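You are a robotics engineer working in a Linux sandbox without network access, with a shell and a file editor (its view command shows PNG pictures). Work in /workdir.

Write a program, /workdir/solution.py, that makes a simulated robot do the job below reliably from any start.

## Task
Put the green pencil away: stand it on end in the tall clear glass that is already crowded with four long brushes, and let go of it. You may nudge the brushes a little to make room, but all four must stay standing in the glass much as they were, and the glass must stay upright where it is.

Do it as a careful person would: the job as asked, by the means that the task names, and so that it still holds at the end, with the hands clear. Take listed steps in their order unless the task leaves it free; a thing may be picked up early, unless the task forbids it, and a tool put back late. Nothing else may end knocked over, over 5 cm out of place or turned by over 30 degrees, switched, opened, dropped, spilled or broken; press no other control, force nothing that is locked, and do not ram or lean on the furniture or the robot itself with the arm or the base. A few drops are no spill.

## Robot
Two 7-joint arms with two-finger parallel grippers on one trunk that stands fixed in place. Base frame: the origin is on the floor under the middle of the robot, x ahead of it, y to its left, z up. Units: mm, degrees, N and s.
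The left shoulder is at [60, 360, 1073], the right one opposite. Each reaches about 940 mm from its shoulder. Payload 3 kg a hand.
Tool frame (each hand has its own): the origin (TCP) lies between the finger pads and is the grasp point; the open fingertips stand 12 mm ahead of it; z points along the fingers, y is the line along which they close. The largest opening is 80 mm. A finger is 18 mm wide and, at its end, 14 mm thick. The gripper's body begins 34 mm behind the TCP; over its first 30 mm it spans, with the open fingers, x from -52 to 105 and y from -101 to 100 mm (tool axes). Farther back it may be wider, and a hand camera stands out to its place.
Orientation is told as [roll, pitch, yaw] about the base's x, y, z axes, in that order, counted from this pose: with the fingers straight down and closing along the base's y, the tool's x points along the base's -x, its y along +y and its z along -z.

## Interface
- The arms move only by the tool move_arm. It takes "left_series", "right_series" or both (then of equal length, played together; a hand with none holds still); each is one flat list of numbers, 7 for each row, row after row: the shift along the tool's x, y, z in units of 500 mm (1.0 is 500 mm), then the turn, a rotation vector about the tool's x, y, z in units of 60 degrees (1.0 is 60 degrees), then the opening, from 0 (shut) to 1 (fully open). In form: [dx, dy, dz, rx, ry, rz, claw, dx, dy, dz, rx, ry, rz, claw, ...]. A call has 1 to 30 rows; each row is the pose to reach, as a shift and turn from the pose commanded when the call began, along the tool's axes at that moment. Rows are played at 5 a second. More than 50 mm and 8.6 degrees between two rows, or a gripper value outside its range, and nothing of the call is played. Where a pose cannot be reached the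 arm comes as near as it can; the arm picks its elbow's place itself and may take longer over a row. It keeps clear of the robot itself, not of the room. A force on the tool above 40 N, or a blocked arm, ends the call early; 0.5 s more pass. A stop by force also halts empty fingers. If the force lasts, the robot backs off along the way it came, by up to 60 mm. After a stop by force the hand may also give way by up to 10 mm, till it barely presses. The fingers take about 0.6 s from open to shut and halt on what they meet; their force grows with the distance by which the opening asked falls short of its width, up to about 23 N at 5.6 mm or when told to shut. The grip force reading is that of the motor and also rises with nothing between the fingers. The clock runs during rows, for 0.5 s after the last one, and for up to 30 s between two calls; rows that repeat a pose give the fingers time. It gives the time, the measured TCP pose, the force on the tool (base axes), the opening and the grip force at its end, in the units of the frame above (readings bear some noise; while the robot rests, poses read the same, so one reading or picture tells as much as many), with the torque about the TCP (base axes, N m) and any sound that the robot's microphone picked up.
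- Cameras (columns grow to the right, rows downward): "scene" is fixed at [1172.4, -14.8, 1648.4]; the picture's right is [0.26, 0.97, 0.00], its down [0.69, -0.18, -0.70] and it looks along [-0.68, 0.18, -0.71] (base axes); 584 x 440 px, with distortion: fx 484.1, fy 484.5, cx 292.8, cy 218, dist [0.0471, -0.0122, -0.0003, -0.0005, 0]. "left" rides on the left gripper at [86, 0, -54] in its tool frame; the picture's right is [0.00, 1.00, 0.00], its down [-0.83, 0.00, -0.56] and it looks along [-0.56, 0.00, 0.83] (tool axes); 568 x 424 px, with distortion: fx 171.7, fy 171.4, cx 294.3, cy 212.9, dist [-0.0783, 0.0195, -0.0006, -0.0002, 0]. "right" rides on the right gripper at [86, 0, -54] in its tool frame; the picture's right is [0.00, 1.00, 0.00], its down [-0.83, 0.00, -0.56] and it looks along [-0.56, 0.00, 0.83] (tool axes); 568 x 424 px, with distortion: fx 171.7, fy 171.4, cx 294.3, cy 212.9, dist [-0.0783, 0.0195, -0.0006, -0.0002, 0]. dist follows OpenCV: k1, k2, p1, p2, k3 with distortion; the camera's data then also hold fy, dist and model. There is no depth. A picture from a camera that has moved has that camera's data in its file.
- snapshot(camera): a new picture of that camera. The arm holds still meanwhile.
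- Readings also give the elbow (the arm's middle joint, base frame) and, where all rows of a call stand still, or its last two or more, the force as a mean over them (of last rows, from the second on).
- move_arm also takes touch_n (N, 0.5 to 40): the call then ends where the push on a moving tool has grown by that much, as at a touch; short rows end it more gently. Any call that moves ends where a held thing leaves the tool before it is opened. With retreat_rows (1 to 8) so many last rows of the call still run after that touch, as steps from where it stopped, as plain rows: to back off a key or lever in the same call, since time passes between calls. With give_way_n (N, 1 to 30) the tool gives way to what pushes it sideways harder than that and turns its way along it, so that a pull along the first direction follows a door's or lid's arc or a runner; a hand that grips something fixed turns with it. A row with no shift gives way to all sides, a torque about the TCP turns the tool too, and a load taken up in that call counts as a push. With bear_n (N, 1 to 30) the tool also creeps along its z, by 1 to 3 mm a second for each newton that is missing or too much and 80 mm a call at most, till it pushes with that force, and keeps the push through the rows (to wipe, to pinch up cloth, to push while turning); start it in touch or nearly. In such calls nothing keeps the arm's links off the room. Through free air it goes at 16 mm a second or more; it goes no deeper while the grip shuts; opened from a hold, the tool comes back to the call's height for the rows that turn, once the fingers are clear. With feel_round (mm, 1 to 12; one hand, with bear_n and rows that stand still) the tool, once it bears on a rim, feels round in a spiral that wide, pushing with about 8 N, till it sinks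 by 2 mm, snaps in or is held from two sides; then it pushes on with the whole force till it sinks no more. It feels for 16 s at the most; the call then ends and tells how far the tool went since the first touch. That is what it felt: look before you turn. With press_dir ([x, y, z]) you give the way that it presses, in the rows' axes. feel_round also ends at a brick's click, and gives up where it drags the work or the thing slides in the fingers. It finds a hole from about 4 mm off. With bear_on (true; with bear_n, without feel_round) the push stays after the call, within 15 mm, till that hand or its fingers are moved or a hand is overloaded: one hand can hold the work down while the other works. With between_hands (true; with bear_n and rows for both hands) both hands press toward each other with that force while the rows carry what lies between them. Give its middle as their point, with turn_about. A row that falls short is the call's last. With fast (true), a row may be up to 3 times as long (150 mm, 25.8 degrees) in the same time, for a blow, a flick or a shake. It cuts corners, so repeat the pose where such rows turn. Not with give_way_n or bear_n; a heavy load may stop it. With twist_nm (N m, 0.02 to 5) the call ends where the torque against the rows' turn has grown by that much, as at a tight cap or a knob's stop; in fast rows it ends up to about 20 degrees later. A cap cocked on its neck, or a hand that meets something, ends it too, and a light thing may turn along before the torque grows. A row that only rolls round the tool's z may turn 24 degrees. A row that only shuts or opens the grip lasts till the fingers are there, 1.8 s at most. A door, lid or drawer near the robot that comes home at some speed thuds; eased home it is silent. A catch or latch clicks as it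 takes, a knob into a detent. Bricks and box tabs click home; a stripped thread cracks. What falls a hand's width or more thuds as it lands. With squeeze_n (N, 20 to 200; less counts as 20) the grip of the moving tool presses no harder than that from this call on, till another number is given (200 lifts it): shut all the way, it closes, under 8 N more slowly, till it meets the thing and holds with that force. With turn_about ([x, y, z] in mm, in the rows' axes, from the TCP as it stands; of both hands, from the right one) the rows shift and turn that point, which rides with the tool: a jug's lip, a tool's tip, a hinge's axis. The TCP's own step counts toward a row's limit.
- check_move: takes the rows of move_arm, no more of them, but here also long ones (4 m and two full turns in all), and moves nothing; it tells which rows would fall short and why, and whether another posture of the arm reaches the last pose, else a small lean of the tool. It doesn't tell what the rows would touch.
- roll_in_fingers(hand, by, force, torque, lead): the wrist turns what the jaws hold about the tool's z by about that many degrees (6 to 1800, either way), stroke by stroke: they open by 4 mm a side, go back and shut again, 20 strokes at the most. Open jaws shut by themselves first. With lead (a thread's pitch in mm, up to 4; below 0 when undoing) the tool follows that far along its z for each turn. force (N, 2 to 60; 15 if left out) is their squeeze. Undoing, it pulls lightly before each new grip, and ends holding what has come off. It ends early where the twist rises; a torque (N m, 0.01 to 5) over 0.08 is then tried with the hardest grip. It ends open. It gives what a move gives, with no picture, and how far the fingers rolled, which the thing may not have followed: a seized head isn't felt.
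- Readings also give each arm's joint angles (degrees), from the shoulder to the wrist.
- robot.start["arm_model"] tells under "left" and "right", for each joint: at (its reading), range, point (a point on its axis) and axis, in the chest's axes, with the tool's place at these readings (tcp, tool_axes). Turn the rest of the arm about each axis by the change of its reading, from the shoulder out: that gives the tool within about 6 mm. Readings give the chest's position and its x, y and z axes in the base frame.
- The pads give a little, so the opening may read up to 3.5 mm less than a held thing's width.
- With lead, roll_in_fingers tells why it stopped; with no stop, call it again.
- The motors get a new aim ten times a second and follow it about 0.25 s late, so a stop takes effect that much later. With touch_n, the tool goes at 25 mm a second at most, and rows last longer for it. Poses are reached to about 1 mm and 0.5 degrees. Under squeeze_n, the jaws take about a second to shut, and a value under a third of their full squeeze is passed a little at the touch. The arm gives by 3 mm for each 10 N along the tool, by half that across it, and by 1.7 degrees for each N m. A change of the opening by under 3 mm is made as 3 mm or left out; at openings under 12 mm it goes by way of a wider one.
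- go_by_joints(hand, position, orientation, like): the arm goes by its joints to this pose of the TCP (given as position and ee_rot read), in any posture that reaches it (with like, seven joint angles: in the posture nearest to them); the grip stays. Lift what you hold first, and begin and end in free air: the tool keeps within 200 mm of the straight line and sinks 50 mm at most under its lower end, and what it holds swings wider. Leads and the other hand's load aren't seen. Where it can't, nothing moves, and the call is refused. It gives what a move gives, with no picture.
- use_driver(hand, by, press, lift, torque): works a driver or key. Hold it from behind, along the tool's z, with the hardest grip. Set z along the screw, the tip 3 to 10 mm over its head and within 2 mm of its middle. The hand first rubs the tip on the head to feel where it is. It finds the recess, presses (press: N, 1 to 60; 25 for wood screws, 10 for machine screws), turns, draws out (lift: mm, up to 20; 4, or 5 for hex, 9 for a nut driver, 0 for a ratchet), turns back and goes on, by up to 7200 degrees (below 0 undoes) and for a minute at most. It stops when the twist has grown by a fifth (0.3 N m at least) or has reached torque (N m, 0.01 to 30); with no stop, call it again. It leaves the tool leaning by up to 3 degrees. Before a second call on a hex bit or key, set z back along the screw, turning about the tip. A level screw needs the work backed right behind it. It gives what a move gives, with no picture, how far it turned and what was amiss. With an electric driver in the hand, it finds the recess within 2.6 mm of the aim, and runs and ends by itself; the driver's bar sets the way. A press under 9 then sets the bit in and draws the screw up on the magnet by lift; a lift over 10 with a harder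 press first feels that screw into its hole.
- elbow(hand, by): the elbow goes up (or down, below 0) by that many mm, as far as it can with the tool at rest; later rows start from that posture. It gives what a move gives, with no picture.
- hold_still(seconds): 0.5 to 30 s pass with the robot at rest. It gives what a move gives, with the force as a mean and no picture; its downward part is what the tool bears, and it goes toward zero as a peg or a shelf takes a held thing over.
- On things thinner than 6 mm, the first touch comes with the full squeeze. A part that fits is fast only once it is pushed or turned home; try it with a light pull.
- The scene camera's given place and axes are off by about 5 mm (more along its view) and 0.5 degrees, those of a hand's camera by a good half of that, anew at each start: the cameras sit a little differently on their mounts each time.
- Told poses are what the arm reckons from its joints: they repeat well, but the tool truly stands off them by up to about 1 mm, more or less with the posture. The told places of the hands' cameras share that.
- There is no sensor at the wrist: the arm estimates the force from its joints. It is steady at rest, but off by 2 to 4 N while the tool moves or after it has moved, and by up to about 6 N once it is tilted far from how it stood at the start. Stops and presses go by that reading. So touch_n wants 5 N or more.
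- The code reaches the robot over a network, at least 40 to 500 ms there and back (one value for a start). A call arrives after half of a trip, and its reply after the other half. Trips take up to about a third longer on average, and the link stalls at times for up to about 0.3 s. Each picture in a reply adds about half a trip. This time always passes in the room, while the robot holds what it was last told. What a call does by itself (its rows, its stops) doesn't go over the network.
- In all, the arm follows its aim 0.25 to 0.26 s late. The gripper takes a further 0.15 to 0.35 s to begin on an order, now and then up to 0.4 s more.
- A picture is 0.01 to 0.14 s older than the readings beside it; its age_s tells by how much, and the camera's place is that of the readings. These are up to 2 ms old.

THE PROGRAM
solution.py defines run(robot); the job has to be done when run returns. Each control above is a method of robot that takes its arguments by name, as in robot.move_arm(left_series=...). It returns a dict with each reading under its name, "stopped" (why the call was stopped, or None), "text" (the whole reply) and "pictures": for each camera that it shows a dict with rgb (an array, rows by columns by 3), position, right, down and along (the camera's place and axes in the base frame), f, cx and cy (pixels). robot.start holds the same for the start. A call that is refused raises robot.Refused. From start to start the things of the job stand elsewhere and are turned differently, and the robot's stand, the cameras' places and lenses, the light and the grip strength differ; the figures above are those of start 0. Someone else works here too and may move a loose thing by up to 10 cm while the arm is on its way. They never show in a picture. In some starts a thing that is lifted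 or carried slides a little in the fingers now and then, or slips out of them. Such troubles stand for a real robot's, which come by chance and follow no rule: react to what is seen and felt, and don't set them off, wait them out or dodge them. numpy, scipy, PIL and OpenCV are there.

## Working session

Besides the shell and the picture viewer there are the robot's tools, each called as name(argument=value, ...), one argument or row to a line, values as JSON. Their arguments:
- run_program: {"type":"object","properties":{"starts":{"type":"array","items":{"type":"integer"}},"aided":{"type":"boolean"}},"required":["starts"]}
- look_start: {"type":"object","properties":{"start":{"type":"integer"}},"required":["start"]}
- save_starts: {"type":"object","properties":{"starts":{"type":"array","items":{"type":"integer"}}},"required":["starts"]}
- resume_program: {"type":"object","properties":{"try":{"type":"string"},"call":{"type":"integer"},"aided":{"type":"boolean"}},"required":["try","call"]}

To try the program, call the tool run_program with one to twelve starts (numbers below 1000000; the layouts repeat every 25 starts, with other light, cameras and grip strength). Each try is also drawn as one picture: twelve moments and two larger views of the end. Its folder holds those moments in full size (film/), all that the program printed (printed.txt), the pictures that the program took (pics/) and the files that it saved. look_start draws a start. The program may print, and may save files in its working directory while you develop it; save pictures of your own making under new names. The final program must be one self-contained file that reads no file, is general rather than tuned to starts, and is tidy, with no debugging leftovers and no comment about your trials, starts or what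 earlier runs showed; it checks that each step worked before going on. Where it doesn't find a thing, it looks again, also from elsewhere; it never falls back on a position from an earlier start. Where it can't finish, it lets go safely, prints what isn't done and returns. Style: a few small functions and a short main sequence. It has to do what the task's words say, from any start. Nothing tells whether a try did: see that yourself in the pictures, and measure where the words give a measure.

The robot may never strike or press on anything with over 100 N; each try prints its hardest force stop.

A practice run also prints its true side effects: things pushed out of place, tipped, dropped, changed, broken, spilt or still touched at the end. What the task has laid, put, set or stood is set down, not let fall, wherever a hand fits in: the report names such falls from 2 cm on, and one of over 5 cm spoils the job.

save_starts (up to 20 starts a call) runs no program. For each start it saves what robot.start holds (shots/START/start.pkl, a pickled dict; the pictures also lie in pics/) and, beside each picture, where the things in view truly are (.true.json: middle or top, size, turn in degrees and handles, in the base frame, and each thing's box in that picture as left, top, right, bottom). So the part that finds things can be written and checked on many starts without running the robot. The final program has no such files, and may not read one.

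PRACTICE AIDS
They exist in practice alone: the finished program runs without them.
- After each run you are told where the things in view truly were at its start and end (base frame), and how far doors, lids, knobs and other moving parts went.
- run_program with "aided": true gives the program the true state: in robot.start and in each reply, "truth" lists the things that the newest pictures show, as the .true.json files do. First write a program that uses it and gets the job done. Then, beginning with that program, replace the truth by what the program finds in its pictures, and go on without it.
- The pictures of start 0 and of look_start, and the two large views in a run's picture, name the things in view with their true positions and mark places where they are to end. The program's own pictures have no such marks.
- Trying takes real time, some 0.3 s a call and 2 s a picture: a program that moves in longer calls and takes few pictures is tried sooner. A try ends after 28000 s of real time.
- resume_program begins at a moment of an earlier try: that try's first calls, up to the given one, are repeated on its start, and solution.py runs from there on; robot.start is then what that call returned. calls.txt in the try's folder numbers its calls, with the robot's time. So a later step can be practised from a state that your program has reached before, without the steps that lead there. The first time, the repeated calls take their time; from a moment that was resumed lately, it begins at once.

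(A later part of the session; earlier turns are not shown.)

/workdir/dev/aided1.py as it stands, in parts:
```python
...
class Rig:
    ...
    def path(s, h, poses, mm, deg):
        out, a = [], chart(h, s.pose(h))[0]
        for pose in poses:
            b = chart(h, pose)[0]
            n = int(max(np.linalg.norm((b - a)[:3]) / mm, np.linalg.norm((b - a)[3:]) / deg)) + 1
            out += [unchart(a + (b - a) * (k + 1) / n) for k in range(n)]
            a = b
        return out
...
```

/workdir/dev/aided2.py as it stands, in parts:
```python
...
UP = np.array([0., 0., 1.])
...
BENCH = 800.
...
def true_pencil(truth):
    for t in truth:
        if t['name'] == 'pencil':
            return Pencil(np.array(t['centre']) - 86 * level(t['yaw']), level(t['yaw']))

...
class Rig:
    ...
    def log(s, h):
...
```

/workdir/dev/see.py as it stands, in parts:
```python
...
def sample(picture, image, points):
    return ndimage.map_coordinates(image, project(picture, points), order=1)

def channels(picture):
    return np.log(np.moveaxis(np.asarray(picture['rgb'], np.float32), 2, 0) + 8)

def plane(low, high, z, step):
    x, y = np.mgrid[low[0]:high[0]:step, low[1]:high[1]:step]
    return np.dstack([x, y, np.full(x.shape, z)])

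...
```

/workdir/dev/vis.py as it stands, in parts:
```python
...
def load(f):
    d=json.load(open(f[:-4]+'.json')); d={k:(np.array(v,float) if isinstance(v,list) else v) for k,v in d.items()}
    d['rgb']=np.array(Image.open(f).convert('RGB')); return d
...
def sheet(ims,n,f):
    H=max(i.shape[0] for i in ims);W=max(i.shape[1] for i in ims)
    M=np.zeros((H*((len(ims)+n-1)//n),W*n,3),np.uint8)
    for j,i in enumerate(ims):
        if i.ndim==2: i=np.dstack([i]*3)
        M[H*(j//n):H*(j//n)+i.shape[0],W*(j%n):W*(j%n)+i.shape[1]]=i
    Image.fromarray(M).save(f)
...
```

View /tmp/s.png

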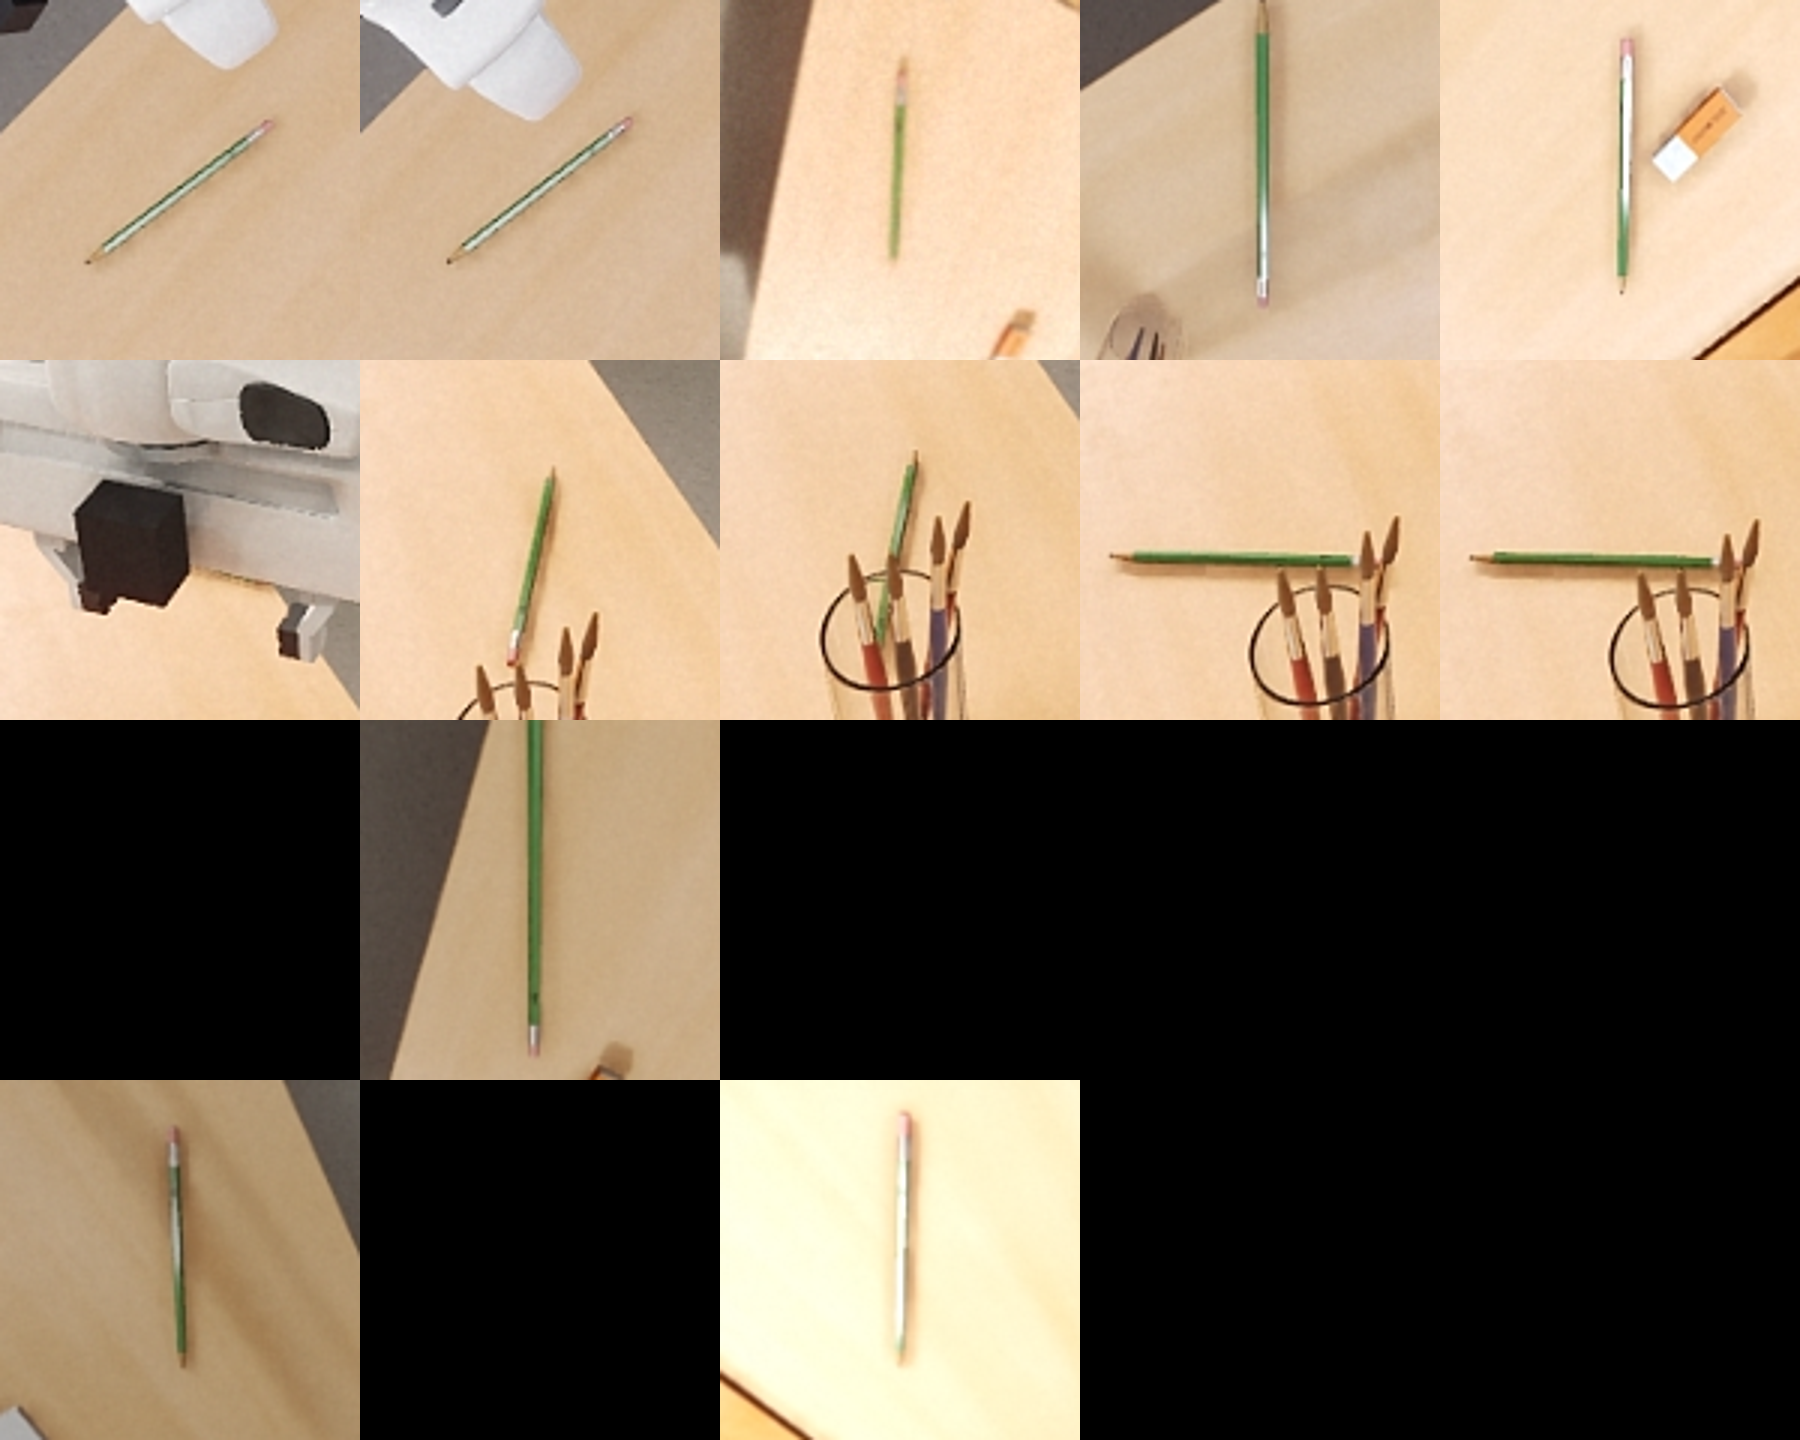

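```bash
cd /workdir && cat > /tmp/a.py <<'E'
import sys,time; sys.path.insert(0,'dev')
from vis import load,pickle,json,glob,sheet,crop
from see import *
L={i:pickle.load(open(f'runs/005_start{i}/log.pkl','rb')) for i in range(12)}
def bare(picture, pencil, grid):
    red, green, blue = ndimage.gaussian_filter(channels(picture), (0,.7,.7))
    beside = pencil.end + np.array([s * pencil.along + w * np.cross(UP, pencil.along) for s in range(0,172,10) for w in (-30,-20,20,30)])
    warm = sample(picture, red - blue, grid) - np.median(sample(picture, red - blue, beside))
    light = sample(picture, green, grid)
    return warm, ndimage.gaussian_gradient_magnitude(light, .7), light > 1
ims=[]
grid=plane((500,-600),(1000,700),BENCH,5)
for i in (1,3,4,5,8,10,11):
  for n in ('scene','aloft'):
    e=[e for e in L[i] if e['name']==n][0 if i!=8 else 1]; p=true_pencil(e['truth']); pic=e['pic']
    rgb=np.dstack([sample(pic,pic['rgb'][...,c],grid) for c in range(3)])
    w,g,v=bare(pic,p,grid)
    m=np.dstack([np.abs(w)>.15,g>.04,~v]).astype(np.uint8)*255
    ims+=[cv2.resize(x,None,fx=1.6,fy=1.6,interpolation=0) for x in (rgb,m)]
sheet(ims,4,'/tmp/s.png')
E
python /tmp/a.py
```

```text
(no output)
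```

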